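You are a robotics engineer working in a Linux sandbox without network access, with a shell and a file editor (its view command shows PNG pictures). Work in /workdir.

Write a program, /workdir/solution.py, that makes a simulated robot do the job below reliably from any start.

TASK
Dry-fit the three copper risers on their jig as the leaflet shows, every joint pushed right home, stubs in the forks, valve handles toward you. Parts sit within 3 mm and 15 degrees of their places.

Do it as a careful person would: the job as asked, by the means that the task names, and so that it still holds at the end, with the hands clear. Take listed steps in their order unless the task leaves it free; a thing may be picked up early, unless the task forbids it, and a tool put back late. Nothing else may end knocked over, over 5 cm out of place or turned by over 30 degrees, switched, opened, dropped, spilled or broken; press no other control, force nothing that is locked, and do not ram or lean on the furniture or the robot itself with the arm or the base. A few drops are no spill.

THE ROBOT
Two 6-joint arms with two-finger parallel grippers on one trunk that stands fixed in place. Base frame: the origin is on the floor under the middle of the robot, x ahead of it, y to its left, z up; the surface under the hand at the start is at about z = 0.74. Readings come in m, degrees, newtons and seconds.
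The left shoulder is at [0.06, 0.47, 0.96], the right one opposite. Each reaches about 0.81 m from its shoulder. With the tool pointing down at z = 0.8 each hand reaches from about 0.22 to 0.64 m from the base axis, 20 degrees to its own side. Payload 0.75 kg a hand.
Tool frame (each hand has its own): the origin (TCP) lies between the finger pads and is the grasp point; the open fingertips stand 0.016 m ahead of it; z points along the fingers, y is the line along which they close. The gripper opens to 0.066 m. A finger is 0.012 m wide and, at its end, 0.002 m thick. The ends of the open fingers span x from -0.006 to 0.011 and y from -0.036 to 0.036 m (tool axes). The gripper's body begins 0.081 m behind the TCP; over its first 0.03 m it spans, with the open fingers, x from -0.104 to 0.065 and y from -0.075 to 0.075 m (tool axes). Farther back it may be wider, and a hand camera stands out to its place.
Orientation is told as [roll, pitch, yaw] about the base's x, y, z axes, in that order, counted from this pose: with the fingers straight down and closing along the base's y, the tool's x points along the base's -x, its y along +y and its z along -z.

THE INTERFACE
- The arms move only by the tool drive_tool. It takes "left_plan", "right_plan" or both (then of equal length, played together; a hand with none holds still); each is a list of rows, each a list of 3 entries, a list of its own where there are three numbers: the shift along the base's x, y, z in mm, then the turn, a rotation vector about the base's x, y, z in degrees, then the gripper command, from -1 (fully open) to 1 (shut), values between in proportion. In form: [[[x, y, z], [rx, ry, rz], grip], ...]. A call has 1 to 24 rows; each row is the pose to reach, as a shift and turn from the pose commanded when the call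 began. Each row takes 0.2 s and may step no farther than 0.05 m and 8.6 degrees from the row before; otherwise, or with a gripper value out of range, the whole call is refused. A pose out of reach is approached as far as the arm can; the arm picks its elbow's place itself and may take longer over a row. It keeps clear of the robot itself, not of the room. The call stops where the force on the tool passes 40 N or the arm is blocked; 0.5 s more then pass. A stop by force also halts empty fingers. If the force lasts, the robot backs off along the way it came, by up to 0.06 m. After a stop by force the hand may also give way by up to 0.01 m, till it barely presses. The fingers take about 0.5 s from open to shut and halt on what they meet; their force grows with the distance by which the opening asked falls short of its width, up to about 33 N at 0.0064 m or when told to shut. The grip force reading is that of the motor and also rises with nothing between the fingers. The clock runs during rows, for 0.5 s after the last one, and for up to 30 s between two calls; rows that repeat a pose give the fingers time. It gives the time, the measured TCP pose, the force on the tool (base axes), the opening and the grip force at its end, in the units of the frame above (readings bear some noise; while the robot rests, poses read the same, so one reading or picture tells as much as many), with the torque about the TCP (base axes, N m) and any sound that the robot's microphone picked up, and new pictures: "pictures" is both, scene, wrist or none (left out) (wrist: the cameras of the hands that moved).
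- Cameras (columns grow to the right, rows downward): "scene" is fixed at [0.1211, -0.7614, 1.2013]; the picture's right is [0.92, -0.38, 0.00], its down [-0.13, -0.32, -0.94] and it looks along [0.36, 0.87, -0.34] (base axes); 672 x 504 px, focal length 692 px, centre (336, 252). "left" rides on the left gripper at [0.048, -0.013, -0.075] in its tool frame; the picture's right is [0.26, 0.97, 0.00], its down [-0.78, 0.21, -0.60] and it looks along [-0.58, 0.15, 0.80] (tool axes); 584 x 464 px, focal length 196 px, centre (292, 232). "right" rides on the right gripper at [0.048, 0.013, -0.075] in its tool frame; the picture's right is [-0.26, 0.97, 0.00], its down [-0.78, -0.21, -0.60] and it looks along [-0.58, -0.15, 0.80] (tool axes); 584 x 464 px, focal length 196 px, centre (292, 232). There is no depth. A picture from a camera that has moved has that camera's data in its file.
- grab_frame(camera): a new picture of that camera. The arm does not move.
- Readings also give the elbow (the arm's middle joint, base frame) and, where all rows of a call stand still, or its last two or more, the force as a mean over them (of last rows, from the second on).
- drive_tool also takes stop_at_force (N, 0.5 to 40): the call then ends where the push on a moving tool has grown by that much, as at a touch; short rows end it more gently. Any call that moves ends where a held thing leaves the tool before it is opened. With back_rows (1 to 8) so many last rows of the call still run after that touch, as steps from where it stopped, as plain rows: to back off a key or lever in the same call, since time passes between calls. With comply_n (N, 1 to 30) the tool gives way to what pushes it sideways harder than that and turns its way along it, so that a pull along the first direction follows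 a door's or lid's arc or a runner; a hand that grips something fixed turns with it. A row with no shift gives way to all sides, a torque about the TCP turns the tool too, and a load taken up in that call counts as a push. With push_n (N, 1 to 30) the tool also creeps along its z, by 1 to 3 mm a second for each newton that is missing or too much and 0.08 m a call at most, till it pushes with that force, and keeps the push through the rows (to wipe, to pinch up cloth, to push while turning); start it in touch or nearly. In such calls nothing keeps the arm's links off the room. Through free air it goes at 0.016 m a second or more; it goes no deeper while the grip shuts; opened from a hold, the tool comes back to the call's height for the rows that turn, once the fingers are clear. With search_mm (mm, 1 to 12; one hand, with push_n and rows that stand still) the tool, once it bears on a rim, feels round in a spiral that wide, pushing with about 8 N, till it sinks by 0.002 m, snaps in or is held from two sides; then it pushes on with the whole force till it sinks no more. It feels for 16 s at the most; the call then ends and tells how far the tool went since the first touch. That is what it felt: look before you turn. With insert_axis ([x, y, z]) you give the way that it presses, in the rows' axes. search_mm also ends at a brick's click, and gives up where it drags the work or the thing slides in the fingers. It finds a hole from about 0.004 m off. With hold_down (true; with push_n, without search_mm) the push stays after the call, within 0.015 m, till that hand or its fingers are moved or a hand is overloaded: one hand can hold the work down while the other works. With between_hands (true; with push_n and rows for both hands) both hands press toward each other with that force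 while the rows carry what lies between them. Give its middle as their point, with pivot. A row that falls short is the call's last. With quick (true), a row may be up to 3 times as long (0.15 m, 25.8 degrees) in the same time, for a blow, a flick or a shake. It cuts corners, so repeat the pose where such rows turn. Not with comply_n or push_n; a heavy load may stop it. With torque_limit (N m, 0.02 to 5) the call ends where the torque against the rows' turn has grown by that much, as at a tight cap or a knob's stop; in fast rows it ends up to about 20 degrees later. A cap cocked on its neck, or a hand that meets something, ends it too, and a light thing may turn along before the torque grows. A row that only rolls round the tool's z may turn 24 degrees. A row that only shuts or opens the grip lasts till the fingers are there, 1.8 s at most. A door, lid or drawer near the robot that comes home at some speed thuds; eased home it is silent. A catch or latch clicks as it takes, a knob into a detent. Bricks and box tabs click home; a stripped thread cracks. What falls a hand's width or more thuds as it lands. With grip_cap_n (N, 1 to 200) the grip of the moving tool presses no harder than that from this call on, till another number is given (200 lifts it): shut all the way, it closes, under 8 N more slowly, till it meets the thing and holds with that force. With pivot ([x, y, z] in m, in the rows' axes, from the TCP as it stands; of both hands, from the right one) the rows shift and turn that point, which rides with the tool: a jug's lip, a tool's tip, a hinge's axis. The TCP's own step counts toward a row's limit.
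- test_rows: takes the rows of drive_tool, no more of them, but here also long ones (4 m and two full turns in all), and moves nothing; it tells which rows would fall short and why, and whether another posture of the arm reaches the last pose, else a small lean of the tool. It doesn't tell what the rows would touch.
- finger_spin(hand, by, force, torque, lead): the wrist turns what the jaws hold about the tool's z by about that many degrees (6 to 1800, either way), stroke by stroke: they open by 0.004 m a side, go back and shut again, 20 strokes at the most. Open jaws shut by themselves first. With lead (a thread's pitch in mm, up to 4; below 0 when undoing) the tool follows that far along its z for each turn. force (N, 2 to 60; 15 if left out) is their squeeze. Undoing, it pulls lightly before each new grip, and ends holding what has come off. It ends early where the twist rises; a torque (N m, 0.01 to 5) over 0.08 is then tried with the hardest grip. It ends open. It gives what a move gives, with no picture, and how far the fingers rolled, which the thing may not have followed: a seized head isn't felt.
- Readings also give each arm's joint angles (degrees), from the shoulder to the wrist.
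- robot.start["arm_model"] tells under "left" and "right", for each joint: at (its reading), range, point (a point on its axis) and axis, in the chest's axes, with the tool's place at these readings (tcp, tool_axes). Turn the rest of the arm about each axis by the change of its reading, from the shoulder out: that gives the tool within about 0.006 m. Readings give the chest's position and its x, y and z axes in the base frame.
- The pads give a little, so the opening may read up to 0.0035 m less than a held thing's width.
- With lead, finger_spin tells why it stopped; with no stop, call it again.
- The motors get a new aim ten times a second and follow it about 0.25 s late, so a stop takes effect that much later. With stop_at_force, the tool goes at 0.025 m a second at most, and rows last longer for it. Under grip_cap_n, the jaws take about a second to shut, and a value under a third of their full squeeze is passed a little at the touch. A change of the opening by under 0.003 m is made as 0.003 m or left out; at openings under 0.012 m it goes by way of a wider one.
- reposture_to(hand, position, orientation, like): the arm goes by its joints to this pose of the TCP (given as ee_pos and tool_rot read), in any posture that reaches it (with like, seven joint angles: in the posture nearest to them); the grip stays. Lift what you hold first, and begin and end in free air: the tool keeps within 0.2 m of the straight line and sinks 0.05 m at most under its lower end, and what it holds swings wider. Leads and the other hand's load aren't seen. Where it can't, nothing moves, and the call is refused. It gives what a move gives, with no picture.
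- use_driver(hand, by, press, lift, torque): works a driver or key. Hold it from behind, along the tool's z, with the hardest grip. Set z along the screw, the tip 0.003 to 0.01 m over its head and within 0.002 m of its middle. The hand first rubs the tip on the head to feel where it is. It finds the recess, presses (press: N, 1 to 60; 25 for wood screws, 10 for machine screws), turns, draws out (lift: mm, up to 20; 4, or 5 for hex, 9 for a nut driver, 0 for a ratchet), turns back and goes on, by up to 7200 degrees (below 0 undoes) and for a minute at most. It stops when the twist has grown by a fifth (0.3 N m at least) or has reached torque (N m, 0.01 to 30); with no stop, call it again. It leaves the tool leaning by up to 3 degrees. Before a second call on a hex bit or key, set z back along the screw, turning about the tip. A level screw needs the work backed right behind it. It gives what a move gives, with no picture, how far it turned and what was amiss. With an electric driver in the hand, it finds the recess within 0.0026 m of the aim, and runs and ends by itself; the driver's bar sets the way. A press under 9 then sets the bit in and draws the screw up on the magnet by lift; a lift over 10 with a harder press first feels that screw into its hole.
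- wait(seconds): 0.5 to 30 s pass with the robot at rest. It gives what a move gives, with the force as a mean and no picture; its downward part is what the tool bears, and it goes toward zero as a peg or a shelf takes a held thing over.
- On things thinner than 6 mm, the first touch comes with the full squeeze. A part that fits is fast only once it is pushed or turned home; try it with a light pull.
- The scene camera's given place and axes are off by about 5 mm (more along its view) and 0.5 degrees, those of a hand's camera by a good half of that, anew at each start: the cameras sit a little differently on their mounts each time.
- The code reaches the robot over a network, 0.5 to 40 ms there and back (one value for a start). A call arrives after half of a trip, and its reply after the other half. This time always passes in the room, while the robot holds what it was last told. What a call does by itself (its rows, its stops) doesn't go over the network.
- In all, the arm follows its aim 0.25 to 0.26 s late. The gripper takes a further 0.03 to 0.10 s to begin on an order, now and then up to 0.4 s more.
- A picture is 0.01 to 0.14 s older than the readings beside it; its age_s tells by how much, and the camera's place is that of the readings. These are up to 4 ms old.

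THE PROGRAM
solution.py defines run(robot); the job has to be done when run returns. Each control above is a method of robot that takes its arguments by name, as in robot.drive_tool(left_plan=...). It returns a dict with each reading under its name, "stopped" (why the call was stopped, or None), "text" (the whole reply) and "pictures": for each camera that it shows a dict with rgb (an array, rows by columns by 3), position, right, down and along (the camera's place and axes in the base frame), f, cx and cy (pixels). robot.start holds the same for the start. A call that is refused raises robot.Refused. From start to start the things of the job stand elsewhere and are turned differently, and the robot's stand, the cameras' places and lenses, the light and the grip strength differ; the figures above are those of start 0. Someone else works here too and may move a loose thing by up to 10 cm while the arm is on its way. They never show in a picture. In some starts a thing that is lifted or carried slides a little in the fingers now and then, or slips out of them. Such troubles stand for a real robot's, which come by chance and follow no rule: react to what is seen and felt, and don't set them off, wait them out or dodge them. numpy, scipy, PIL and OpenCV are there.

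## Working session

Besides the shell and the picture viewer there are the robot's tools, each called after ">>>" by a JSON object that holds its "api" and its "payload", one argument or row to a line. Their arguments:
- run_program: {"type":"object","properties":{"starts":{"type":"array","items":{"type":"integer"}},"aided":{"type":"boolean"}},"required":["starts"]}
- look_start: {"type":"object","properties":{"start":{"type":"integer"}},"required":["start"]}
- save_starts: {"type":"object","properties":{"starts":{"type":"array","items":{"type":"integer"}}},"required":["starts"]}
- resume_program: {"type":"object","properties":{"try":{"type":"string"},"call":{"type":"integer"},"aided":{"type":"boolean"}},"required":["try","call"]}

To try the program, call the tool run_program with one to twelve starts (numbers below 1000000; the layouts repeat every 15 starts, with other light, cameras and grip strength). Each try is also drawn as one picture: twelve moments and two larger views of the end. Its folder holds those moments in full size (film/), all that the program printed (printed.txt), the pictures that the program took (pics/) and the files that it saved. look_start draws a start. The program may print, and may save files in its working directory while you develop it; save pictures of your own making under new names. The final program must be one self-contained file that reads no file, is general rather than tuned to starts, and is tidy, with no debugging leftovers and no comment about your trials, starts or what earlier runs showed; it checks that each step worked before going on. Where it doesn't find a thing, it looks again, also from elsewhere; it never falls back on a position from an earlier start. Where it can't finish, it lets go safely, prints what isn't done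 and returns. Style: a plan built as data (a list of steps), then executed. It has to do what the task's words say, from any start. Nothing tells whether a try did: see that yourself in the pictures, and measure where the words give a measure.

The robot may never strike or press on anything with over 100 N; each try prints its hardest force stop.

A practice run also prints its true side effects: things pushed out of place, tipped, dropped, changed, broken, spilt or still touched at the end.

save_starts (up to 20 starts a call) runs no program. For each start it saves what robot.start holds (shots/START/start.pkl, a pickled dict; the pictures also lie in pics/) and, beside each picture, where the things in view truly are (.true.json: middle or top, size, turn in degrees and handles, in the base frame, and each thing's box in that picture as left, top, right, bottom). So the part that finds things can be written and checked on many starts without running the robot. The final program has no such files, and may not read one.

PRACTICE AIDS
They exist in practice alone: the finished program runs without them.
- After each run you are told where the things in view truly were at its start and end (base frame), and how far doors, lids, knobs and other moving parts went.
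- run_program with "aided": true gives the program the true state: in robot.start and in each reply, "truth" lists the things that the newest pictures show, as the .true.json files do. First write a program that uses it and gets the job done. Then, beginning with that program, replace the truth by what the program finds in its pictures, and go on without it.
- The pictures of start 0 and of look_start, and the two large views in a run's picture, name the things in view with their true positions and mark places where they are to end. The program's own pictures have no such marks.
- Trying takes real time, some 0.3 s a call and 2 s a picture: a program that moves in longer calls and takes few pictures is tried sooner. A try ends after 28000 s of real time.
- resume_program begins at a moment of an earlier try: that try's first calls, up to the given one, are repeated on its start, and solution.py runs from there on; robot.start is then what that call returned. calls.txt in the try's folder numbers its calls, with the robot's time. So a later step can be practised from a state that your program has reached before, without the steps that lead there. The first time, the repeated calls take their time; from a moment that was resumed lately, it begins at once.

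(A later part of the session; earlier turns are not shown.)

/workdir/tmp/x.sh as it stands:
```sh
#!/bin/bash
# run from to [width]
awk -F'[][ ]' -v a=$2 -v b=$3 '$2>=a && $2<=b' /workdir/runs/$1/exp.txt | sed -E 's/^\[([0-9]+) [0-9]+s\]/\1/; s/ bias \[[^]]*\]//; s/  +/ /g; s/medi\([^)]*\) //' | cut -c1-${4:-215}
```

```bash
cd /workdir && cat src/g_job.py
```

```text
# ---------------------------------------------------------------- the plan

class Step(namedtuple("Step", "part riser base")):
    """A part goes on a riser, into or onto its base."""

    @property
    def key(self):
        return self.riser, self.part

    @property
    def below(self):
        return self.riser, self.base

    def __str__(self):
        return f"{self.part} of the {self.riser} riser"


PLAN = [
    Step("medium tube", "cold", "flange"), Step("medium tube", "hot", "flange"), Step("medium tube", "return", "flange"),
    Step("tee", "cold", "medium tube"), Step("tee", "hot", "medium tube"), Step("elbow", "return", "medium tube"),
    Step("long tube", "cold", "tee"), Step("long tube", "hot", "tee"), Step("long tube", "return", "elbow"),
    Step("cap", "cold", "long tube"), Step("cap", "hot", "long tube"), Step("cap", "return", "long tube"),
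    Step("short tube", "cold", "tee"), Step("short tube", "hot", "tee"),
    Step("blue valve", "cold", "short tube"), Step("red valve", "hot", "short tube"),
    Step("arrester", "cold", "blue valve"), Step("arrester", "hot", "red valve"),
]

MOUNTING = [("mount", step) for step in PLAN]
AGENDA = ([("survey",), ("make_room",), *MOUNTING[:6], ("make_room",), *MOUNTING[6:]]
          + [("review", step) for part in ("blue valve", "red valve", "arrester", "cap") for step in PLAN if step.part == part])

# First views of the left hand (x, y, z in cm; azimuth, tilt, roll in degrees); the right hand mirrors them.
SURVEY = [(34, 18, 93, -30, 5, 0), (45, 27, 93, 20, 30, -60), (42, 14, 93, 5, 55, 0), (36, -2, 93, -20, 40, -40),
          (52, 8, 94, -15, 58, -150), (54, 22, 94, 10, 50, -160), (43, 2, 93, -55, 35, 120), (33, 8, 93, -50, 15, 90),
          (50, 8, 93, -85, 60, 0), (44, 0, 96, -75, 80, -20)]
# Stretches of the bench to look over, from the jig (mm), and the room that things not yet seen may take.
ZONES = [(-230, 290), (-210, 150), (-70, 140), (-40, 270), (70, 220), (60, 50), (40, -170), (-200, -170), (-190, 0)]
UNSEEN = Shape(box((200, 900), (-900, 900), (700, 860), False),
               Hull([(x, y, z) for x, z in ((560, 740), (900, 740), (900, 1100), (770, 1100)) for y in (-900, 900)], False))
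CLUTTER = Shape(box((-312, 200), (-400, 400), (-BOARD, 66), False))


def reviews(riser, *parts):
    """The tasks of looking at those of the named parts that a riser has."""
    return [("review", step) for part in parts for step in PLAN if step.key == (riser, part)]


def is_level(T):
    return abs(T[2, 2]) < 0.5


def ring(radius, z=0):
    return turn(2, np.arange(6) * np.pi / 3)[:, :, 0] * radius + z * Z


# ---------------------------------------------------------------- knowing the bench

class Surveyor(Body):
    """Keeps the map: the fixtures, the loose parts, and the mounted ones with their places, by riser and name."""

    def __init__(self, robot):
        super().__init__(robot)
        self.fixtures, self.loose, self.mounted, self.places = [Thing("bench", UNSEEN, np.eye(4))], [], {}, {}
        self.vanished, self.confirmed, self.snags, self.errand = [], [], [], None

    def things(self, *but):
        return [thing for thing in [*self.fixtures, *self.mounted.values(), *self.loose] if thing not in but]

    def go(self, arm, *goals):
        """Move to the first of these postures to which there is a clear way; the narrower the way, the slower."""
        for berth, q in itertools.product(BERTHS, goals):
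            path = route(arm, q, self.things(arm.held) + self.other(arm).things(), berth)
            if path is not None:
                return self.move({arm: path}, berth + 4 * MM)
        raise NoWay(f"the {arm.name} arm finds no clear way")

    def park(self, *arms):
        """Bring arms to their rest. If one is hemmed in by the other, that goes first."""
        for arm in arms:
            if np.abs(arm.q - PARK).max() > 5 * DEG:
                try:
                    self.go(arm, PARK)
                except NoWay:
                    self.go(self.other(arm), PARK)
                    self.go(arm, PARK)

    def look(self, arm):
        """A new picture. Loose parts in whose places it shows the bare mat are noted."""
        view = View(self.robot.grab_frame(camera=arm.name)["pictures"][arm.name], arm, self.other(arm))
        self.vanished += [part for part in self.loose if view.frames(part.middle) and view.mat_share(part) > 0.85
                          and not hidden(part.middle[None], view.eye, opaque(self.things(part)), 5 * MM)]
        return view

    def take_stock(self):
        for part in self.vanished:
            if part in self.loose and part not in self.confirmed:
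                raise Lost(part)

    def photograph(self):
        """The first pictures, each time from a slightly different height."""
        self.move({arm: PARK for arm in self.arms})
        views, lift = [], RNG.uniform(0, 1.5)
        for arm in self.arms:
            for x, y, z, azimuth, tilt, roll in SURVEY:
                R = leaning(-arm.sign * azimuth * DEG, tilt * DEG, -arm.sign * roll * DEG)
                self.go(arm, arm.solve(frame(R, np.array([x, -arm.sign * y, z + lift]) / 100)))
                views.append(self.look(arm))
            self.park(arm)
        return views

    def furnish(self, jig, points):
        self.jig, self.bench = Thing("jig", JIG, jig), jig @ shift(-BOARD * MM * Z)
        self.fixtures = [Thing("bench", BENCH, jig), self.jig, Thing("plinth", PLINTH, np.eye(4)),
                         Thing("leaflet", LEAFLET, find_leaflet(points, jig))]
        self.fixtures += [Thing("furniture", shape, jig) for shape in (RACK, CRADLE, *NEIGHBOURS)]
        for riser, place in FLANGES.items():
            self.places[riser, "flange"] = jig @ place
            self.mounted[riser, "flange"] = Thing("flange", FLANGE, self.places[riser, "flange"])
        for part, riser, base in PLAN:
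            self.places[riser, part] = self.places[riser, base] @ outlet(base, part)
        self.landmarks = [self.jig, *self.mounted.values()]

    def missing(self):
        have = Counter(thing.name for thing in self.things())
        return list((Counter(step.part for step in PLAN) - have).elements())

    def scout(self, spots, slant):
        """Look down on spots of the bench, each from a direction taken by chance."""
        views, clutter = [], Thing("clutter", CLUTTER, self.jig.T)
        self.fixtures.append(clutter)
        for spot in spots:
            arm, wish = self.left if spot[1] > 0 else self.right, unit(Z + slant * ring(1)[RNG.integers(6)])
            try:
                self.park(self.other(arm))
                self.go(arm, *viewpoints(arm, spot + ring(70 * MM), self.things(), self.things(clutter),
                                         lambda way: 8 * (1 - way @ wish), (0.16, 0.25)))
                views.append(self.look(arm))
            except Trouble:
                continue
        self.fixtures.remove(clutter)
        return views

    def search(self, views=(), near=None):
        """Find the missing parts: near a spot, if there is one to suspect, then all over the bench."""
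        self.park(*self.arms)
        views, zones = list(views), apply(self.bench, np.c_[ZONES, np.full(len(ZONES), 10)] * MM)
        rounds = [(zones, 0.2, near is not None), (zones, 0.7, near is not None), (zones, 0.7, True)]
        if near is not None:
            rounds[1] = rounds[0]
            rounds[0] = (np.r_[near[:2], BENCH_HEIGHT + 10 * MM] + ring(50 * MM)[[0, 2, 3, 5]], 0.5, True)
        for spots, slant, anyhow in rounds:
            views += self.scout(spots, slant)
            chart = Chart(views, self.jig.T)
            self.loose = [part for part in self.loose if not chart.lacks(part)]
            self.loose += find_parts(chart, self.missing(), self.things(), anyhow)
            if not self.missing():
                break
        self.park(*self.arms)

    def survey(self):
        views = self.photograph()
        points = calibrate(self.arms, views)
        self.furnish(find_jig(views), points)
        self.search(views)


# ---------------------------------------------------------------- choosing what to do

class Planner(Surveyor):
    """Finds grasps, and places on the bench to change them."""

    def station(self, part, poses, way, built, **options):
        fixed = self.fixtures[1:] + [thing for thing in built or self.mounted.values() if thing is not part]
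        movable = [thing for thing in self.loose if thing is not part]
        return Station(part.shape, poses, way, self.bench, fixed, movable, self.snags, **options)

    def resting(self, part, T, built=None, skews=(0,)):
        """The station of a part that rests at T."""
        kind, spins = part.shape, np.zeros(1)
        poses = shift(max(-apply(inv(self.bench) @ T, kind.skin)[:, 2].min(), 0) * Z) @ T @ kind.likenesses
        if kind.spins_freely(T):
            spins, skews = np.arange(0, 360, 10) * DEG, (0,)
        elif kind.round:
            spins = np.add.outer((0, 180), np.arange(-20, 21, 10) if len(skews) > 1 else (-10, 0, 10)).ravel() * DEG
            poses = poses @ frame(turn(2, np.arctan2(poses[:, 2, 1], poses[:, 2, 0])))
        poses = (poses[:, None] @ frame(turn(2, spins))).reshape(-1, 4, 4)
        poses, skews = np.tile(poses, (len(skews), 1, 1)), np.repeat(skews, len(poses)) * DEG
        stubs = [thing for thing in built or self.mounted.values() if is_level(thing.T)]
        roofed = clearance([(kind, shift(np.outer((30, 45), MM * Z)) @ T)], stubs, 20 * MM).min() < 15 * MM
        return self.station(part, poses, [8 * MM * Z] if roofed else [15 * MM * Z, 45 * MM * Z], built,
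                            skews=skews, costs=7 * np.abs(skews) + 3 * roofed)

    def source(self, part, built=None):
        """The station of a loose part. A tube that lies far off may be taken askew where it has room to swing."""
        skews, others = [0], self.things(part)
        far = min(norm(part.middle - arm.shoulder) for arm in self.arms) > 0.64
        for skew in (-45, -30, -15, 15, 30, 45) if far and "tube" in part.name else ():
            swung = Thing("", part.shape, frame(turn(2, 0.6 * skew * DEG), part.middle + 2 * MM * Z) @ shift(-part.middle) @ part.T)
            skews += [skew] * (not overlap(swung, others, 2 * MM))
        return self.resting(part, part.T, built, skews)

    def target(self, part, step, built=None):
        """The station at a step's joint. A stub comes down into its fork, and the jaws close level on what lies level."""
        place = self.places[step.key]
        poses = place @ frame(turn(2, np.arange(0, 360, 6) * DEG if part.shape.round else np.zeros(1)))
        axis, up = place[:3, 2] * MM, self.bench[:3, 2] * MM
        if not is_level(place):
            return self.station(part, poses, [-axis, 14 * axis, 28 * axis], built, care=4)
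        way = [-6 * axis, 17 * axis, 18 * axis + 24 * up if step.part == "long tube" else 28 * axis]
        return self.station(part, poses, way, built, costs=20 * np.abs(poses[:, 2, 1]) ** (2 if step.part == "long tube" else 3), care=4)

    def built_before(self, step):
        """The flanges and the parts that are to be in place before a step."""
        return self.landmarks[1:] + [Thing(name, KINDS[name], self.places[riser, name]) for name, riser, _ in PLAN[:PLAN.index(step)]]

    def free_spots(self, part, shunned):
        """The roomiest spots in front of the jig, off the sweep of the shunned visits: to the left, in the middle, to the right."""
        x, y = grid(np.arange(-270, -140, 10), np.arange(-220, 290, 10))
        spots = apply(self.bench, np.c_[x, y, 0 * x] * MM)
        room = np.min([thing.shape.distance(apply(inv(thing.T), spots + 5 * MM * Z)) for thing in self.things(part)[1:]]
                      + [norm((spots[:, None] + 40 * MM * Z - visit.sweep) * (1, 1, 0.6)).min(1) - 25 * MM for visit in shunned]
                      + [(x + 330) * MM], 0)
        merit = np.minimum(room, norm(part.shape.half) + 45 * MM) - 0.1 * np.abs(spots[:, 0] - 0.38)
        sides = np.digitize(spots[:, 1], (-0.06, 0.08)) + 9 * (room < 23 * MM)
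        return [spots[sides == side][merit[sides == side].argmax()] for side in range(3) if side in sides]

    def stages(self, part, built=None, shunned=()):
        """The stations where a part may be set down."""
        kind = part.shape
        rests = kind.rests[:{"tee": 2, "elbow": 1}.get(part.name, 2 if abs(part.T[2, 2]) < 0.9 else 1)]
        poses = [frame(self.bench[:3, :3] @ turn(2, yaw * DEG), spot) @ rest for spot in self.free_spots(part, shunned) for rest in rests
                 for yaw in range(0, 1 if kind.spins_freely(rest) else 180 if "tube" in part.name else 360, 20)]
        room = clearance([(kind, np.reshape(poses, (-1, 4, 4)))], self.things(part)[1:], 15 * MM)
        return [self.resting(part, T, built) for T in itertools.compress(poses, room > 14 * MM)]

    def staging(self, part, step, limit=np.inf, shunned=()):
        """The best move that sets a part down where it can be taken for its step, or failing that, anywhere."""
        kind, built = part.shape, self.built_before(step)
        source, stages, target = self.source(part), self.stages(part, built, shunned), self.target(part, step, built)
        onward, best = [(target, kind.joining)] + ([] if limit < np.inf else [(None, 0)]), None
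        if not choose_grasp(self.arms, [source], kind.carrying, limit):
            return None
        for goal, merit in onward:
            bounds = [bound(self.arms, [source, stage], kind.carrying) + (goal and bound(self.arms, [stage, goal], merit) or 0)
                      for stage in stages]
            for rank, i in enumerate(np.argsort(bounds)):
                if bounds[i] + 0.1 * rank < limit:
                    second = choose_grasp(self.arms, [stages[i], goal], merit, limit) if goal else Move(20, None, None, None)
                    first = second and choose_grasp(self.arms, [source, stages[i]], kind.carrying, limit - second.cost)
                    if first:
                        best = first._replace(cost=first.cost + second.cost)
                        limit = best.cost
            if best:
                return best
        return None

    def next_move(self, step):
        """The part to take for a step, the move, and whether that move goes to the joint."""
        parts = [part for part in self.loose if part.name == step.part]
        if not parts:
            raise Missing(f"no {step.part} is to be found")
        target, best, limit = self.target(parts[0], step), None, np.inf
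        for part in parts:
            target = self.target(part, step) if self.crowds_jig(part) or self.crowds_jig(parts[0]) else target
            move = choose_grasp(self.arms, [self.source(part), target], part.shape.joining, limit)
            if move:
                best, limit = (part, move, True), move.cost
        ideal = choose_grasp(self.arms, [target], parts[0].shape.joining)
        if not ideal:
            raise Trouble(f"no hand can reach the {step.riser} riser with a {step.part}")
        for part in parts:
            move = limit - DETOUR > ideal.cost + 1.5 and self.staging(part, step, limit - DETOUR)
            if move:
                best, limit = (part, move, False), move.cost + DETOUR
        if not best:
            raise Lost(parts[0], "lies where no hand can take it")
        return best

    def crowds_jig(self, part):
        x, y, _ = apply(inv(self.jig.T), part.middle)
        return x > -0.14 and abs(y) < 0.3

    def last_use(self, part):
        return [step for step in PLAN if step.part == part.name][-1]

    def shut_in(self, part):
        """Whether the risers will make a part much harder to take by the time it is needed."""
        now, later = (choose_grasp(self.arms, [self.source(part, built)], part.shape.carrying)
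                      for built in (None, self.built_before(self.last_use(part))))
        return bool(now) and (not later or later.cost > now.cost + 2)
```

```bash
cd /workdir && sed -n 1,270p src/h_work.py
```

```text
# ---------------------------------------------------------------- handling parts

class Handler(Planner):
    """Takes loose parts and sets them down."""

    def sights(self, arm, part):
        """Correct a resting part's place by a look from close by. Tells whether it is there."""
        view = self.look(arm)
        share = fit([view], opaque(self.things()), {part: on_bench(part, 3)}, shaky=(0.01, 0.01))[part]
        return share > 0.35 and view.mat_share(part) < 0.3

    def approach(self, arm, visit):
        """Bring the open hand to where it starts in on a part."""
        self.park(self.other(arm))
        self.set_jaws(arm, visit.opening)
        self.errand = arm, visit.tool
        self.go(arm, arm.solve(visit.tool @ shift(-BACK_OFF * Z)))

    def bring(self, arm, visit):
        """Bring the held part to where its way in begins."""
        self.errand = arm, visit.tool
        self.go(arm, arm.solve(shift(visit.way[-1]) @ visit.pose @ inv(arm.grip)))

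    def grip(self, arm, part, grasp, tool):
        """Shut the jaws on a part and check its width."""
        self.slide(arm, tool)
        self.settle(arm, tool, np.zeros(3), tool[:3, 2], 1.2 * MM, 1.5 * MM)
        self.set_jaws(arm, 0)
        if not -4.5 * MM < arm.width - part.shape.grasps.width[grasp] < 4.5 * MM:
            self.let_go(arm, part.shape.grasps.width[grasp])
            raise Lost(part)
        arm.held, arm.grasp, arm.grip = part, grasp, inv(part.shape.grasps.tool[grasp])
        arm.gauge, arm.bias = arm.width, np.eye(4)

    def let_go(self, arm, width=0):
        arm.held = None
        self.ease(arm)
        self.set_jaws(arm, min(max(arm.width + 2 * MM, width) + GAPE, OPEN))
        self.slide(arm, arm.pose() @ shift(-BACK_OFF * Z))

    def take(self, part, move):
        arm, visit = move.arm, move.visits[0]
        part.T = visit.pose
        self.approach(arm, visit)
        if not self.sights(arm, part):
            if part not in self.confirmed:
                raise Lost(part)
            part.T = visit.pose
        self.grip(arm, part, move.grasp, part.T @ inv(visit.pose) @ visit.tool)
        self.slide(arm, shift(visit.way[-1]) @ arm.pose())

    def in_grip(self, arm, doubt):
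        """The spread of a held part. A cap is too short to show its tilt, and too light to turn in the jaws."""
        tool, degrees = arm.pose(), 0.5 if arm.held.name == "cap" else np.multiply((2, 3, 2), doubt)
        return spread(tool[:3, :3], np.multiply((2, 1, 2), doubt), degrees, tool[:3, 3] - arm.held.T[:3, 3])

    def set_down(self, arm, visit):
        """Lower the held part till it bears lightly on the bench, and leave it there."""
        part, tool = arm.held, visit.pose @ inv(arm.grip)
        self.bring(arm, visit)
        self.slide(arm, shift(5 * MM * Z) @ tool)
        self.push(arm, shift(-min(lowest((inv(self.bench) @ tool)[None], 0)[0], 2.5 * MM) * Z) @ tool, Z, 1.5)
        rest = shift((part.middle - apply(visit.pose, part.shape.middle)) * (1, 1, 0)) @ visit.pose
        self.let_go(arm)
        part.T = rest

    def stow(self, arm):
        """Set the held part down anywhere, as it is held."""
        merit = np.where(np.arange(len(arm.held.shape.grasps)) == arm.grasp, 0, np.inf)
        moves = [move for stage in self.stages(arm.held) if (move := choose_grasp([arm], [stage], merit))]
        if not moves:
            raise Trouble(f"there is no place to set the {arm.held.name} down")
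        self.set_down(arm, min(moves, key=lambda move: move.cost).visits[0])

    def unblocked(self, part, move, chosen=(), visits=()):
        """The part and its move, or those of a part that has to be moved out of the way first."""
        chosen, visits = [*chosen, part], [*visits, *move.visits]
        for thing in (thing for visit in move.visits for thing in visit.blockers if thing not in chosen):
            if clearing := self.staging(thing, self.last_use(thing), shunned=visits):
                return self.unblocked(thing, clearing, chosen, visits)
        return part, move

    def carry(self, part, move):
        self.take(part, move)
        self.set_down(move.arm, move.visits[1])

    def fetch(self, step):
        """Get a part for a step into a hand, held as the joint needs it. Gives the hand's move."""
        for _ in range(8):
            self.take_stock()
            wanted, move, direct = self.next_move(step)
            part, move = self.unblocked(wanted, move)
            if direct and part is wanted:
                self.take(part, move)
                return move
            self.carry(part, move)
        raise Trouble(f"the {step.part} does not come to hand")

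    def make_room(self):
        """Move the parts that the risers would shut in to where they stay in reach."""
        for wanted in [part for part in self.loose if self.crowds_jig(part)]:
            while self.crowds_jig(wanted) and self.shut_in(wanted) and (move := self.staging(wanted, self.last_use(wanted))):
                self.carry(*self.unblocked(wanted, move))


# ---------------------------------------------------------------- making joints

GAP, FORK, ROUNDS = 4 * MM, 48 * MM, 45
ROCKING = ((0, 0), (2.5, 1), (-2.5, -1), (0, 2), (2.5, -2), (-2.5, 2), (0, -2), (2.5, 1), (-2.5, -1))
# How far a stub is left pushed back (mm) and dipped (degrees). An elbow is too light to hold its stub up unless it leans back.
POISE = {"cold": (1, 1), "hot": (1, 1), "return": (2.7, 1.5)}
STIR = (0.5, 0.7, 0.7, 0.7, 0.5)
SPIRAL = (*np.linspace(0.5, 2.2, 13), 1.6, 0.8)


def apart(T, seat):
    """How far a part's end is out from its seat, and how far aside."""
    x, y, z = (inv(seat) @ T)[:3, 3]
    return z, np.hypot(x, y)


def progress(part, seat):
    out, aside = apart(part.T, seat)
    sunk = depth(part.name) - out
    return "entered" if sunk > 2.5 * MM and aside < max(3.5 * MM, 0.7 * sunk) else "outside"


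def across(T):
    """The level direction across a level part: a turn about it lifts the part's outer end."""
    return unit(np.cross(T[:3, 2], Z))


def shows_bore(view, T):
    """Whether a picture shows a stub's dark bore where a cap at T has its face."""
    face, side = (view.pixels(apply(T, ring(radius * MM, z * MM))) for radius, z in ((2, 14), (6, 4)))
    return (unit(view.eye - T[:3, 3]) @ T[:3, 2] > 0.25 and sample(view.unscreened, face).all()
            and sample(view.rgb, face).mean() < 0.22 * sample(view.rgb, side).mean())


class Fitter(Handler):
    """Joins a held part to its riser under the other hand's camera."""

    def side_view(self, arm, place, heights, eyes, things, screens, nearest, slant=0.15):
        """Bring a camera to where it sees a part at some heights from the side, across the lines of sight from other eyes."""
        probes = apply(place, np.vstack([ring(9 * MM, z) for z in heights]))
        sights = unit(np.reshape(eyes, (-1, 3)) - probes.mean(0))
        self.go(arm, *viewpoints(arm, probes, things, screens, lambda way: 4 * (way @ place[:3, 2] - slant) ** 2
                                 + 4 * ((way @ sights.T) ** 2).sum(1), (nearest, 0.3)))

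    def watch(self, arm, step, visit, spent=()):
        """Post the other hand's camera at a joint, clear of all that the holding hand is to do there."""
        part, seat = arm.held, visit.pose
        tool = seat @ inv(arm.grip)
        stops = [arm.things(arm.solve(T)) for T in (shift(visit.way[1]) @ tool, tool, tool @ shift(-BACK_OFF * Z))]
        self.side_view(self.other(arm), seat, (6 * MM, 24 * MM), [apply(tool, EYE), *spent],
                       self.things() + sum(stops, arm.things()) + [Thing(part.name, part.shape, seat)],
                       opaque(self.things(part, self.mounted[step.below])) + stops[0], 0.09)

    def on_riser(self, key, doubt):
        """Put a mounted part at its place, to be fitted from there. Gives its spread, with `doubt` along x, y and z."""
        part = self.mounted[key]
        part.T = self.places[key]
        if part.name == "flange":
            return spread(np.eye(3), 0.3, 0.2)
        spin = 0.1 if part.shape.spins_freely(part.T) else 4
        return spread(np.eye(3), doubt, (2, 3, spin), part.middle - part.T[:3, 3])

    def measure(self, arm, step, pose, doubt):
        """Fit the held part and the one that takes it in both cameras. Gives the seat, as the holding arm counts it."""
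        part, base = arm.held, self.mounted[step.below]
        views = [self.look(arm), self.look(self.other(arm))]
        loose = {base: self.on_riser(step.below, (3.5 if is_level(pose) else 1.5, 1.5, 1)), part: self.in_grip(arm, doubt)}
        believed = views[0].T
        views[0].T = twisted(believed, 0.6 * twist_between(believed, inv(arm.bias) @ believed))
        part.T = views[0].T @ inv(believed) @ part.T
        shares = fit(views, opaque(self.things()), loose, [thing for thing in self.landmarks if thing is not base])
        socket = base.T @ outlet(step.base, step.part)
        if step.part == "cap" and progress(part, socket) == "entered":
            part.T = frame(swing(part.T[:3, 2], socket[:3, 2]) @ part.T[:3, :3], apply(socket, apart(part.T, socket)[0] * Z))
            shares |= fit(views, opaque(self.things()), {part: spread(part.T[:3, :3], (0.4, 0.4, 2), 1.5)}, shaky=(0.01, 0.01))
        arm.bias = believed @ inv(views[0].T)
        part.T = arm.bias @ part.T
        arm.grip = inv(arm.pose()) @ part.T
        if shares[base] < 0.35 or shares[part] < 0.3:
            return None
        mouth, axis = apply(socket, depth(step.part) * Z), pose[:3, 2]
        if step.part == "long tube":
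            fork = apply(self.places[step.riser, "flange"], -FORK * X)
            axis = unit(unit((fork - mouth) * (1, 1, 0)) + 2 * DEG * Z)
        elif step.part == "cap":
            axis = base.T[:3, 2]
        return arm.bias @ frame(swing(pose[:3, 2], axis) @ pose[:3, :3], mouth - depth(step.part) * axis)

    def hover(self, arm, seat, out, lift=0):
        """Hold the part so far out from its seat."""
        T = shift(lift * Z) @ seat @ shift(out * Z) @ inv(arm.grip)
        if norm(twist_between(arm.pose(), T) / np.repeat((10 * MM, 4 * DEG), 3)) > 1:
            self.slide(arm, T, 6 * MM)
        self.settle(arm, T, arm.grip[:3, 3], seat[:3, 2], 1.2 * MM, 2 * MM)
        if norm((arm.held.T - T @ arm.grip)[:3, 3]) > 6 * MM:
            self.ease(arm)
            raise Trouble("something is in the way at the joint")

    def advance(self, arm, seat, out, force, radii=()):
        """Push the held part on till it is so far out from its seat. Tells how far out it is."""
        self.push(arm, seat @ shift(out * Z) @ inv(arm.grip), seat[:3, 2], force, radii)
        return apart(arm.held.T, seat)[0]

    def peck(self, arm, seat, place, firm):
        """Try the part in the mouth; on a firm mouth, feel round for it. Tells whether it seems to have gone in."""
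        mouth = depth(arm.held.name)
        plunge = max(6 * MM - apart(place, seat)[0], 3.5 * MM) if is_level(seat) else (2 if firm else 4.5) * MM
        self.hover(arm, seat, mouth + GAP)
        out = self.advance(arm, seat, mouth - min(plunge, 6 * MM), 0.5)
        if firm and out > mouth - 2.5 * MM:
            out = self.advance(arm, seat, mouth - 2 * MM, 2.5, SPIRAL)
        return out < mouth - 2.5 * MM

    def press_down(self, arm, step, seat, place):
        """Push an entered part, and all under it, to the bottom of their sockets."""
        seat = seat @ shift(min(apart(place, seat)[0] + MM, 0) * Z)
        if self.advance(arm, seat, MM, 2, STIR) < 6 * MM:
            self.advance(arm, seat, -0.5 * MM, 5, STIR)
        self.lay(arm, step, place)

    def press_in(self, arm, step, place):
        """Rock an entered stub or cap in by short steps till the riser, leaning back, yields no more; then right the riser."""
        side, pitch = across(place), 0.5 if step.part == "cap" else 3
        out, drift, stalls = apart(arm.held.T, place)[0], 0, 0
        for yaw, nod in ROCKING:
            line = twisted(place, np.r_[-drift * side, (yaw * Z + (pitch + nod) * side) * DEG])
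            self.advance(arm, line, out - 3.5 * MM, 2.5, STIR)
            before, out = out, apart(arm.held.T, place)[0]
            drift = np.clip(drift + 0.5 * (arm.held.T - place)[:3, 3] @ side, -3 * MM, 3 * MM)
            stalls = (stalls + 1) * (before - out < 0.8 * MM)
            if out < -6 * MM or stalls > 2 * (out > -3.5 * MM):
                break
        self.lay(arm, step, place, max(out + 4 * MM, 0))

    def lay(self, arm, step, place, out=0):
        """Hold an entered part at ease, in line with its place, and so right the riser. A level one stays so far out."""
        if is_level(place):
            lean, dip = POISE[step.riser]
            fork = place[:3, 3] - place[:3, 2] * (place[:3, 2] @ (place - arm.bias @ self.jig.T)[:3, 3] - FORK)
            rest = frame(from_rotvec(-dip * DEG * across(place)), fork) @ shift(-fork) @ place @ shift((out - lean * MM) * Z)
        else:
            rest = place @ shift(apart(arm.held.T, place)[0] * Z)
        for _ in range(3):
            self.slide(arm, rest @ inv(arm.grip), 3 * MM, free=False)
            if norm((arm.held.T - rest)[:3, 3]) < MM:
                return

    def join(self, arm, step, visit, doubt):
        """Measure and act by turns till the held part is pressed home. When that drags on, watch from elsewhere.

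        Tells how the part was last seen: home, entered or outside.
        """
        mouth, level, state = depth(step.part), is_level(visit.pose), progress(arm.held, visit.pose)
        rest, skew, spent, stale, presses, watches, setbacks = None, np.zeros(3), [], np.inf, 0, 0, 0
        for left in reversed(range(ROUNDS)):
            if setbacks > 7:
                break
            try:
                if stale > 6 and watches < 6:
                    watches, doubt = watches + 1, max(doubt, 1.5)
                    self.watch(arm, step, visit, spent)
                    spent, stale = spent[-1:] + [self.other(arm).camera()[:3, 3]], 0
                seat = self.measure(arm, step, visit.pose, doubt)
```

```bash
cd /workdir && sed -n 270,520p src/h_work.py
```

```text
                seat = self.measure(arm, step, visit.pose, doubt)
                if seat is None:
                    doubt, stale, setbacks = 3, stale + 4, setbacks + 1
                    continue
                (out, aside), place, state = apart(arm.held.T, seat), arm.bias @ visit.pose, progress(arm.held, seat)
                doubt, stale, setbacks = 1, stale + 1, max(setbacks - 0.5, 0)
                if state == "entered" and presses and out < 1.5 * MM:
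                    if level or apart(arm.held.T, place)[1] > MM:
                        self.lay(arm, step, place)
                    return "home"
                if not left or state == "entered" and presses > 5:
                    break
                if state == "entered" and (presses != 2 or step.part != "long tube"):
                    presses, stale = presses + 1, stale - (not presses)
                    if level:
                        self.press_in(arm, step, place)
                    else:
                        self.press_down(arm, step, seat if rest is None else rest, place)
                elif out < mouth + MM:
                    miss = np.cross(np.cross(seat[:3, 2], (arm.held.T - seat)[:3, 3]), seat[:3, 2]) * (1, 1, 0)
                    skew = np.clip(skew - 0.5 * miss * (aside < 2 * MM), -MM, MM)
                    self.hover(arm, seat if rest is None else rest, mouth + GAP)
                elif aside > 2.5 * MM or out > mouth + 2.5 * GAP:
                    if step.part == "long tube" and aside > 10 * MM:
                        self.hover(arm, seat, mouth + GAP, 17 * MM)
                    self.hover(arm, seat, mouth + GAP)
                else:
                    rest, presses = seat, 0
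                    any(self.peck(arm, shift(skew) @ seat, place, step.base == "flange") for _ in range(1 if level else 3))
            except Trouble as trouble:
                if not arm.holds():
                    raise
                print(f"Trouble: {trouble}.")
                setbacks += 2.5
        return state

    def withdraw(self, arm, visit):
        """Draw the held part out of its joint, and out of the fork."""
        if apart(arm.held.T, visit.pose)[1] < 15 * MM:
            for offset in visit.way[1:]:
                self.slide(arm, shift(offset) @ visit.pose @ inv(arm.grip), 6 * MM, free=False)

    def fault(self, step, views):
        """Fit a mounted part and the one that takes it. Tells whether it is gone, amiss, or a cap that has slid out; else None."""
        part, base, place = self.mounted[step.key], self.mounted[step.below], self.places[step.key]
        loose = {base: self.on_riser(step.below, (1.5, 1.5, 1)), part: self.on_riser(step.key, 1.5 + np.abs(place[:3, 2]))}
        share = 1
        for _ in range(3):
            if share < 0.5:
                part.T = base.T @ outlet(step.base, step.part)
            share = fit(views, opaque(self.things()), loose, [thing for thing in self.landmarks if thing is not base])[part]
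        if step.part == "cap" and any(shows_bore(view, part.T) for view in views):
            return "gone"
        if share < (0.35 if step.part == "cap" else 0.42):
            part.T = place
            return "amiss"
        if step.part == "cap" and apart(part.T, place)[0] > 1.6 * MM:
            return "out"
        turned = 0 if part.shape.round else abs(twist_between(place, part.T)[5])
        astray = norm(part.middle - apply(place, part.shape.middle))
        if (apart(part.T, base.T @ outlet(step.base, step.part))[0] > 2.2 * MM or astray > (2.6 if step.part == "cap" else 2.2) * MM
                or turned > (8 if "valve" in part.name else 4) * DEG):
            return "amiss"
        return None

    def look_over(self, step):
        """New pictures of a mounted part's joint, one from each hand."""
        part, views = self.mounted[step.key], []
        for arm in self.arms:
            self.park(self.other(arm))
            self.side_view(arm, self.places[step.key], (6 * MM, 24 * MM, 2 * part.shape.middle[2]), [view.eye for view in views],
                           self.things(), opaque(self.things(part, self.mounted[step.below])), 0.12,
                           0.6 if step.part == "cap" and not views else 0.15)
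            views.append(self.look(arm))
        return views

    def fasten(self, arm, step, visit, doubt=1.5):
        """Join the held part and let go of it. Tells whether it is seen to sit right.

        When joining fails, a part that may be in its joint is left there. Another is drawn back.
        """
        part, state = arm.held, None
        with suppress(Trouble):
            state = self.join(arm, step, visit, doubt)
            if state == "outside":
                self.withdraw(arm, visit)
        if state == "outside" and progress(part, visit.pose) == "outside":
            raise Unjoined(f"the {step} does not go in")
        self.loose.remove(part)
        self.mounted[step.key] = part
        self.let_go(arm)
        return state == "home" and not self.fault(step, [self.look(arm), self.look(self.other(arm))])

    def fingering(self, cap):
        """The arm and the tool frame that best put the edge of the shut fingertips on a cap's face."""
        R = leaning(*np.radians(grid((-20, 0, 20), (50, 60, 70), (0, 180))))
        inward = -cap.T[:3, 2] @ R
        edges = FINGERTIP + 5 * MM * np.sign(inward * X)
        tools = frame(R, apply(cap.T, TOPS["cap"] * MM * Z)) @ shift(-edges)
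        options = []
        for arm in self.arms:
            q = arm.solve(tools)
            room = clearance(arm.movers(np.nan_to_num(q), 0), self.things(cap), 10 * MM)
            costs = strain(q) + 3 * angle_between(inward, Z) ** 2 + 9 * (1 - room / (10 * MM))
            options += [(costs.min(), arm, tools[costs.argmin()])] if costs.min() < 9 else []
        if not options:
            raise Trouble("no hand can get at a cap's face")
        return min(options, key=lambda option: option[0])[1:]

    def push_home(self, step):
        """Push a cap and its stub back home with the shut fingertips, in short steps, till the pictures show them there."""
        cap, place = self.mounted[step.key], self.places[step.key]
        (arm, tool), axis = self.fingering(cap), place[:3, 2]
        self.park(*self.arms)
        self.set_jaws(arm, 0)
        self.go(arm, arm.solve(shift(25 * MM * axis) @ tool))
        pushing = arm.things(arm.solve(tool))
        self.side_view(self.other(arm), place, (0, 14 * MM), [apply(tool, EYE)], self.things() + arm.things() + pushing,
                       opaque(self.things(cap, self.mounted[step.below])) + pushing, 0.09)
        gap, least = 5 * MM, -apart(cap.T, place)[0] - 5 * MM
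        self.slide(arm, shift(gap * axis) @ tool, 6 * MM)
        while gap > least:
            self.fault(step, [self.look(arm), self.look(self.other(arm))])
            if apart(cap.T, place)[0] < 0.8 * MM:
                break
            gap -= 1.2 * MM
            self.push(arm, shift(gap * axis) @ tool, axis, 0.5)
        self.slide(arm, shift(25 * MM * axis) @ arm.pose(), 6 * MM)


# ---------------------------------------------------------------- the whole job

TRIES = {"survey": 3, "make_room": 15, "mount": 8, "review": 8, "refit": 3, "nudge": 3}


class Job(Fitter):
    """Works through the agenda. A task may give further tasks, which are done before the rest."""

    def mount(self, step):
        if step.key in self.mounted:
            return [("review", step)]
        move = self.fetch(step)
        self.bring(move.arm, move.visits[1])
        return [] if self.fasten(move.arm, step, move.visits[1]) else [("review", step)]

    def remount(self, step):
        self.mounted.pop(step.key, None)
        return reviews(*step.below) + [("mount", step), ("review", step)]

    def review(self, step):
        """Look at a mounted part anew. A fault counts when two pairs of pictures show it."""
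        faults = []
        while step.key in self.mounted and len(set(faults)) == len(faults):
            faults.append(self.fault(step, self.look_over(step)))
            if not faults[-1]:
                return []
        if step.key not in self.mounted or faults[-1] == "gone":
            return self.remount(step)
        return [("nudge" if faults[-1] == "out" else "refit", step)]

    def nudge(self, step):
        """Push a cap home, and see that the riser's top has stayed put."""
        self.push_home(step)
        return reviews(step.riser, *["arrester"] * ((step.riser, "arrester") in self.mounted), "cap")

    def refit(self, step):
        """Take hold of a mounted part again and seat it."""
        if step.key not in self.mounted:
            return self.remount(step)
        part = self.mounted[step.key]
        move = choose_grasp(self.arms, [self.target(part, step)], part.shape.joining)
        if not move:
            raise Trouble(f"no hand can get at the {step}")
        arm, visit = move.arm, move.visits[0]
        self.approach(arm, visit)
        try:
            self.grip(arm, part, move.grasp, part.T @ inv(self.places[step.key]) @ visit.tool)
        except Lost:
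            return self.remount(step)
        self.loose.append(self.mounted.pop(step.key))
        self.fasten(arm, step, visit, 3)
        return [("review", step)]

    def recover(self, trouble):
        """Note a snag, empty the hands, and look for the parts whose places are no longer known."""
        if isinstance(trouble, (NoWay, Unjoined)) and self.errand:
            self.snags.append(self.errand)
        lost = [trouble.part] if isinstance(trouble, Lost) and trouble.part in self.loose else []
        for arm in self.arms:
            if arm.held and not arm.holds():
                lost.append(arm.held)
                arm.held = None
        self.loose = [part for part in self.loose if part not in lost]
        for arm in self.arms:
            if arm.held:
                self.stow(arm)
        if lost or isinstance(trouble, Missing):
            self.search(near=lost[0].middle if lost else None)
            self.confirmed = [part for part in self.loose for old in lost if norm(part.middle - old.middle) < 8 * MM]

    def work(self, agenda):
        """Do the tasks in turn, recovering and trying again when one goes wrong. Gives those that are not done."""
        agenda, tried, skipped, trouble = list(agenda), Counter(), [], None
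        while agenda:
            task = action, *steps = agenda[0]
            tried[task] += 1
            if tried[task] > TRIES[action]:
                if action in ("survey", "mount"):
                    break
                del agenda[0]
                skipped += [task] if steps else []
                continue
            try:
                if trouble:
                    self.recover(trouble)
                self.errand = None
                agenda[:1], trouble = getattr(self, action)(*steps) or [], None
            except Trouble as new:
                print(f"Trouble: {new}.")
                trouble = new
                if isinstance(trouble, Unjoined):
                    agenda[:0] = reviews(*steps[0].below)
                elif isinstance(trouble, (Lost, Missing)) and steps:
                    agenda[:0] = [("make_room",)]
        return skipped + agenda

    def leave(self):
        """Set down what is held, and bring both hands clear of the work."""
        for _ in range(4):
            try:
                self.recover(None)
                return self.park(*self.arms)
            except Trouble as trouble:
                print(f"Trouble: {trouble}.")


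def run(robot):
    job = Job(robot)
    undone = job.work(AGENDA)
    job.leave()
    for task in undone:
        print("Not done:", *task)
    if not undone:
        print("All three risers are fitted and checked.")
```

```bash
cd /workdir && tmp/x.sh 045_start50 465 500 260
```

```text
466 meas [ 1. -0.3 0. ] tilt 4 0.68 0.70 slip [-0.4 -0.7 0.4] [-0. 0. -1.] tee[0.3 0.7 0.1|-1 0 0] long(585,129,845 t91 y88) tee(637,131,846 t179 y91)
467 lay [1.2 0.9 0.4]
472 fault None 0.74 0.69 tee[0.6 0.8 -0.2|-1 1 -2] long[0.6 0.5 -0.5|0 -1 0] rel 0.1 tee(638,131,845 t179 y90) long(586,131,845 t91 y89)
472 == mount hot long tube -> [] clock 1016 cpu 99 mem 451
472 take long tube@[31, -216] R c18.9 hold[0, 0, 89] d12 az34/t40/r-0 > az161/t40/r-0 STAGE[-270, -180, -10]
477 sight True 0.78 [-2.1 -0.1 0.3] [-0. 0. -1.] [ 681.5 -160. 750.4] long(677,-165,748 t90 y-11)
481 !! ['stopped in row 6 (right hand): the held thing left the tool; the commanded pose is now the measured one']
481 RECOVER stopped in row 6 (right hand): the held thing left the tool; the commanded pose is now the measured one ['work', 'mount', 'fetch', 'carry', 'take', 'slide', 'move', 'play']
493 search done, missing [] ['shor[465, 332, 762]', 'cap[450, -36, 748]', 'shor[381, -57, 762]', 'cap[519, 312, 748]', 'arre[389, 339, 780]', 'arre[714, 251, 783]', 'cap[429, -182, 748]', 'red [485, -94, 765]', 'blue[401, 28, 765]', 'long[725, -199, 751]']
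493 == recovered, missing [] clock 1075 cpu 103 mem 451
493 RECOVER a long tube lies where no hand can take it ['work', 'mount', 'fetch', 'next_move']
```

```bash
cd /workdir && tmp/x.sh 045_start54 480 570 260; cat dev/trial.py
```

```text
487 search done, missing ['blue valve'] ['cap[429, -107, 747]', 'long[688, -277, 748]', 'cap[369, 180, 748]', 'shor[433, -165, 761]', 'cap[413, 161, 748]', 'red [468, -264, 764]', 'shor[386, -43, 762]', 'long[612, -252, 754]', 'arre[445, -46, 779]', 'arre[496,
487 == recovered, missing ['blue valve'] clock 1071 cpu 106 mem 494
487 take long tube@[-31, -197] R c9.0 hold[0, 0, 19] d12 az87/t9/r180 > az79/t10/r180 STAGE[-250, 100, -10]
490 sight True 0.71 [-1.7 0.4 0.3] [-0. 0. 0.] [ 610.4 -251.8 754.2] long(613,-246,754 t90 y178)
494 !! ['stopped in row 7 (right hand): the held thing left the tool; the commanded pose is now the measured one']
494 RECOVER stopped in row 7 (right hand): the held thing left the tool; the commanded pose is now the measured one ['work', 'mount', 'fetch', 'carry', 'take', 'slide', 'move', 'play']
527 search done, missing [] ['cap[429, -107, 747]', 'long[688, -277, 748]', 'cap[369, 180, 748]', 'shor[433, -165, 761]', 'cap[413, 161, 748]', 'red [468, -264, 764]', 'shor[386, -43, 762]', 'arre[445, -46, 779]', 'arre[496, 55, 779]', 'long[615, -255, 755]', 
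527 == recovered, missing [] clock 1186 cpu 131 mem 494
527 take long tube@[-28, -199] R c10.4 hold[0, 0, 26] d12 az86/t20/r-0 > az99/t20/r-0 STAGE[-270, 160, -10]
530 sight True 0.81 [-0.4 0.6 -0.2] [ 0. -0. 0.] [ 614.2 -254.6 754.8] long(618,-250,754 t90 y176)
539 RECOVER a long tube is not where it was ['work', 'mount', 'fetch', 'carry', 'take', 'grip']
550 search done, missing [] ['cap[429, -107, 747]', 'long[688, -277, 748]', 'cap[369, 180, 748]', 'shor[433, -165, 761]', 'cap[413, 161, 748]', 'red [468, -264, 764]', 'shor[386, -43, 762]', 'arre[445, -46, 779]', 'arre[496, 55, 779]', 'blue[381, 32, 763]', 'l
550 == recovered, missing [] clock 1255 cpu 136 mem 494
550 take long tube@[-28, -199] R c10.4 hold[0, 0, 26] d12 az86/t20/r-0 > az99/t20/r-0 STAGE[-270, 160, -10]
553 sight True 0.81 [-0.4 0.6 -0.2] [ 0. -0. 0.] [ 614.6 -254.5 754.6] long(618,-250,754 t90 y176)
562 RECOVER a long tube is not where it was ['work', 'mount', 'fetch', 'carry', 'take', 'grip']
from rig import *
import glob,copy,resource
TN={'medium cut':'medium tube','long cut':'long tube','short cut':'short tube','tee':'tee','elbow':'elbow','end cap':'cap','red-':'red valve','blue-':'blue valve','arrester':'arrester'}
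def kind_of(t): return next((v for k,v in TN.items() if k in t['name']),t['name'])
def fact(t): c=np.array(t['centre'])*1e3; return f"{kind_of(t)[:4]}({c[0]:.0f},{c[1]:.0f},{c[2]:.0f} t{t['tilt']} y{t['yaw']:.0f})"
def facts(j,riser):
    p=j.places[riser,'flange'][:3,3]
    return ' '.join(fact(t) for t in sorted(j.robot.seen,key=lambda t:t['centre'][2]) if abs(t['centre'][1]-p[1])<.025 and abs(t['centre'][0]-p[0]+.05)<.09 and t['centre'][2]>.785)
def near(j,p):
    T=[t for t in j.robot.seen if kind_of(t)==p.name]
    return fact(min(T,key=lambda t:norm(np.array(t['centre'])-p.middle))) if T else ''
def off(j,key):
    p=j.mounted[key]; P=j.places[key]; d=(p.middle-apply(P,p.shape.middle))/MM; w=twist_between(P,p.T)[3:]/DEG
    return f"{key[1][:4]}[{d[0]:.1f} {d[1]:.1f} {d[2]:.1f}|{w[0]:.0f} {w[1]:.0f} {w[2]:.0f}]"
def wrap(name,before=None,after=None):
    f=getattr(Job,name)
    def g(j,*a,**k):
        if before: before(j,*a,**k)
        r=f(j,*a,**k)
        if after: after(j,r,*a,**k)
        return r
    setattr(Job,name,g)
LAST={}
_fit=sol.fit
def fit(views,things,loose,*a,**k):
    who=sys._getframe(1).f_code.co_name
    if who in('measure','sights','fault') and len(loose)+(who=='sights')>1:
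        s=LAST['spy']; V=[copy.copy(v) for v in views]
        for v in V: v.rgb=cv2.imencode('.png',v.rgb,[cv2.IMWRITE_PNG_COMPRESSION,1])[1]; v.arm=None
        os.makedirs('fits',exist_ok=True); os.path.exists(f'fits/{s.n:04d}_{who}.pkl') or dump((V,things,loose,a,k,s.seen),f'fits/{s.n:04d}_{who}.pkl')
    r=_fit(views,things,loose,*a,**k); LAST.update(views=views,things=list(things)+[t for t in loose if t not in things],shares={**LAST['shares'],**r} if who=='measure' and len(loose)==1 else r); return r
sol.fit=fit
def snap(j,tag,P,size=150):
    V=LAST['views']; sheet([crop(v,LAST['things'],P,size,3) for v in V[:4]],min(len(V),4),f'{j.robot.n:04d}_{tag}.jpg')
def sh(): return ' '.join(f'{x:.2f}' for x in LAST['shares'].values())
def m_after(j,seat,arm,step,pose,doubt):
    part=arm.held; b=(apply(arm.bias,part.T[:3,3])-part.T[:3,3])/MM
    x=None if seat is None else (inv(frame(swing(Z,seat[:3,2]),seat[:3,3]))@part.T)
    G=part.shape.grasps.tool[arm.grasp]; s=twist_between(inv(G),arm.grip)
    j.robot.say('  meas',None if x is None else f'{(x[:3,3]/MM).round(1)} tilt {angle_between(x[:3,2],Z)/DEG:.0f}',sh(),'bias',b.round(1),'slip',(s[:3]/MM).round(1),(s[3:]/DEG).round(),off(j,(step.riser,step.base)),facts(j,step.riser))
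    T=part.T; part.T=inv(arm.bias)@T; snap(j,'m',pose[:3,3]); part.T=T
wrap('measure',after=m_after)
wrap('advance',after=lambda j,r,arm,seat,out,force,radii=():j.robot.say(f'     push to {out/MM:.1f} {force}N -> {r/MM:.1f} aside {apart(arm.held.T,seat)[1]/MM:.1f}',j.robot.last[arm.name+'_wrist_force']))
wrap('hover',after=lambda j,r,arm,seat,out,lift=0:j.robot.say('     hover',(np.array(apart(arm.held.T,shift(lift*Z)@seat))/MM).round(1)))
wrap('lay',after=lambda j,r,arm,step,place,out=0:j.robot.say('     lay',((arm.held.T-place)[:3,3]/MM).round(1)))
wrap('take',before=lambda j,part,m:j.robot.say('take',told(j,part,m)),after=lambda j,r,part,m:j.robot.say('  width',m.arm.width))
def s_before(j,arm,part): LAST['was']=part.T
def s_after(j,r,arm,part):
    d=twist_between(LAST['was'],part.T); j.robot.say('  sight',r,sh(),(d[:3]/MM).round(1),(d[3:]/DEG).round(),(part.middle/MM).round(1),near(j,part)); snap(j,'s',part.middle,200)
wrap('sights',s_before,s_after)
wrap('set_down',after=lambda j,r,arm,v:j.robot.say('  set down'))
wrap('recover',before=lambda j,t:j.robot.say('RECOVER',t,t and [f.name for f in traceback.extract_tb(t.__traceback__) if f.name!='g']),after=lambda j,r,t:checkpoint(j,f'recovered, missing {j.missing()}'))
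def w_after(j,r,arm,step,visit,spent=()):
    w=j.other(arm).camera()[:3,3]-visit.pose[:3,3]; w0=apply(visit.tool,EYE)-visit.pose[:3,3]
    j.robot.say(f'  watch d{norm(w)/MM:.0f} axis{angle_between(w,visit.pose[:3,2])/DEG:.0f} own{angle_between(w,w0)/DEG:.0f}')
wrap('watch',after=w_after)
def g_after(j,r,step,views):
    p,b=j.mounted[step.key],j.mounted[step.below]
    j.robot.say('  fault',r,sh(),off(j,step.below),off(j,step.key),f'rel {apart(p.T,b.T@outlet(step.base,step.part))[0]/MM:.1f}',facts(j,step.riser)); snap(j,'g',p.middle,220)
wrap('fault',after=g_after)
def checkpoint(j,tag): dump(j,f'cp{j.robot.n:04d}.pkl'); j.robot.say('==',tag,f'clock {j.robot.last["clock"]:.0f} cpu {time.process_time():.0f} mem {resource.getrusage(0).ru_maxrss//1000}')
for a in ('mount','refit','review','nudge'): wrap(a,after=lambda j,r,step,a=a:checkpoint(j,f'{a} {step.riser} {step.part} -> {[t[0] for t in r]}'))
wrap('fingering',after=lambda j,r,cap:j.robot.say('finger',r[0].name,tool(r[1])))
wrap('survey',after=lambda j,r:checkpoint(j,f'survey jig {j.jig.T[:3,3]/MM} missing {j.missing()}'))
wrap('search',after=lambda j,r,*a,**k:j.robot.say('search done, missing',j.missing(),[f'{p.name[:4]}{(p.middle/MM).round().astype(int).tolist()}' for p in j.loose]))
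def finish(j,agenda):
    undone=j.work(agenda); j.leave(); undone=[' '.join(map(str,t)) for t in undone]; j.robot.say('UNDONE',undone); print('undone',len(undone),undone[:3])
def rest_of(j): return [t for t in AGENDA[2:] if t[0]!='mount' or t[1].key not in j.mounted]
def trial(robot,body,cp=None):
    s=LAST['spy']=Spy(robot)
    if cp: j=load(cp,s); s.n=int(cp[-8:-4]); j.__dict__.setdefault('confirmed',[]); j.__dict__.setdefault('snags',[]); j.errand=None
    else: j=Job(s)
    try: body(j)
    except Exception: s.say(traceback.format_exc()); checkpoint(j,'crash')
    finally: s.close()
```

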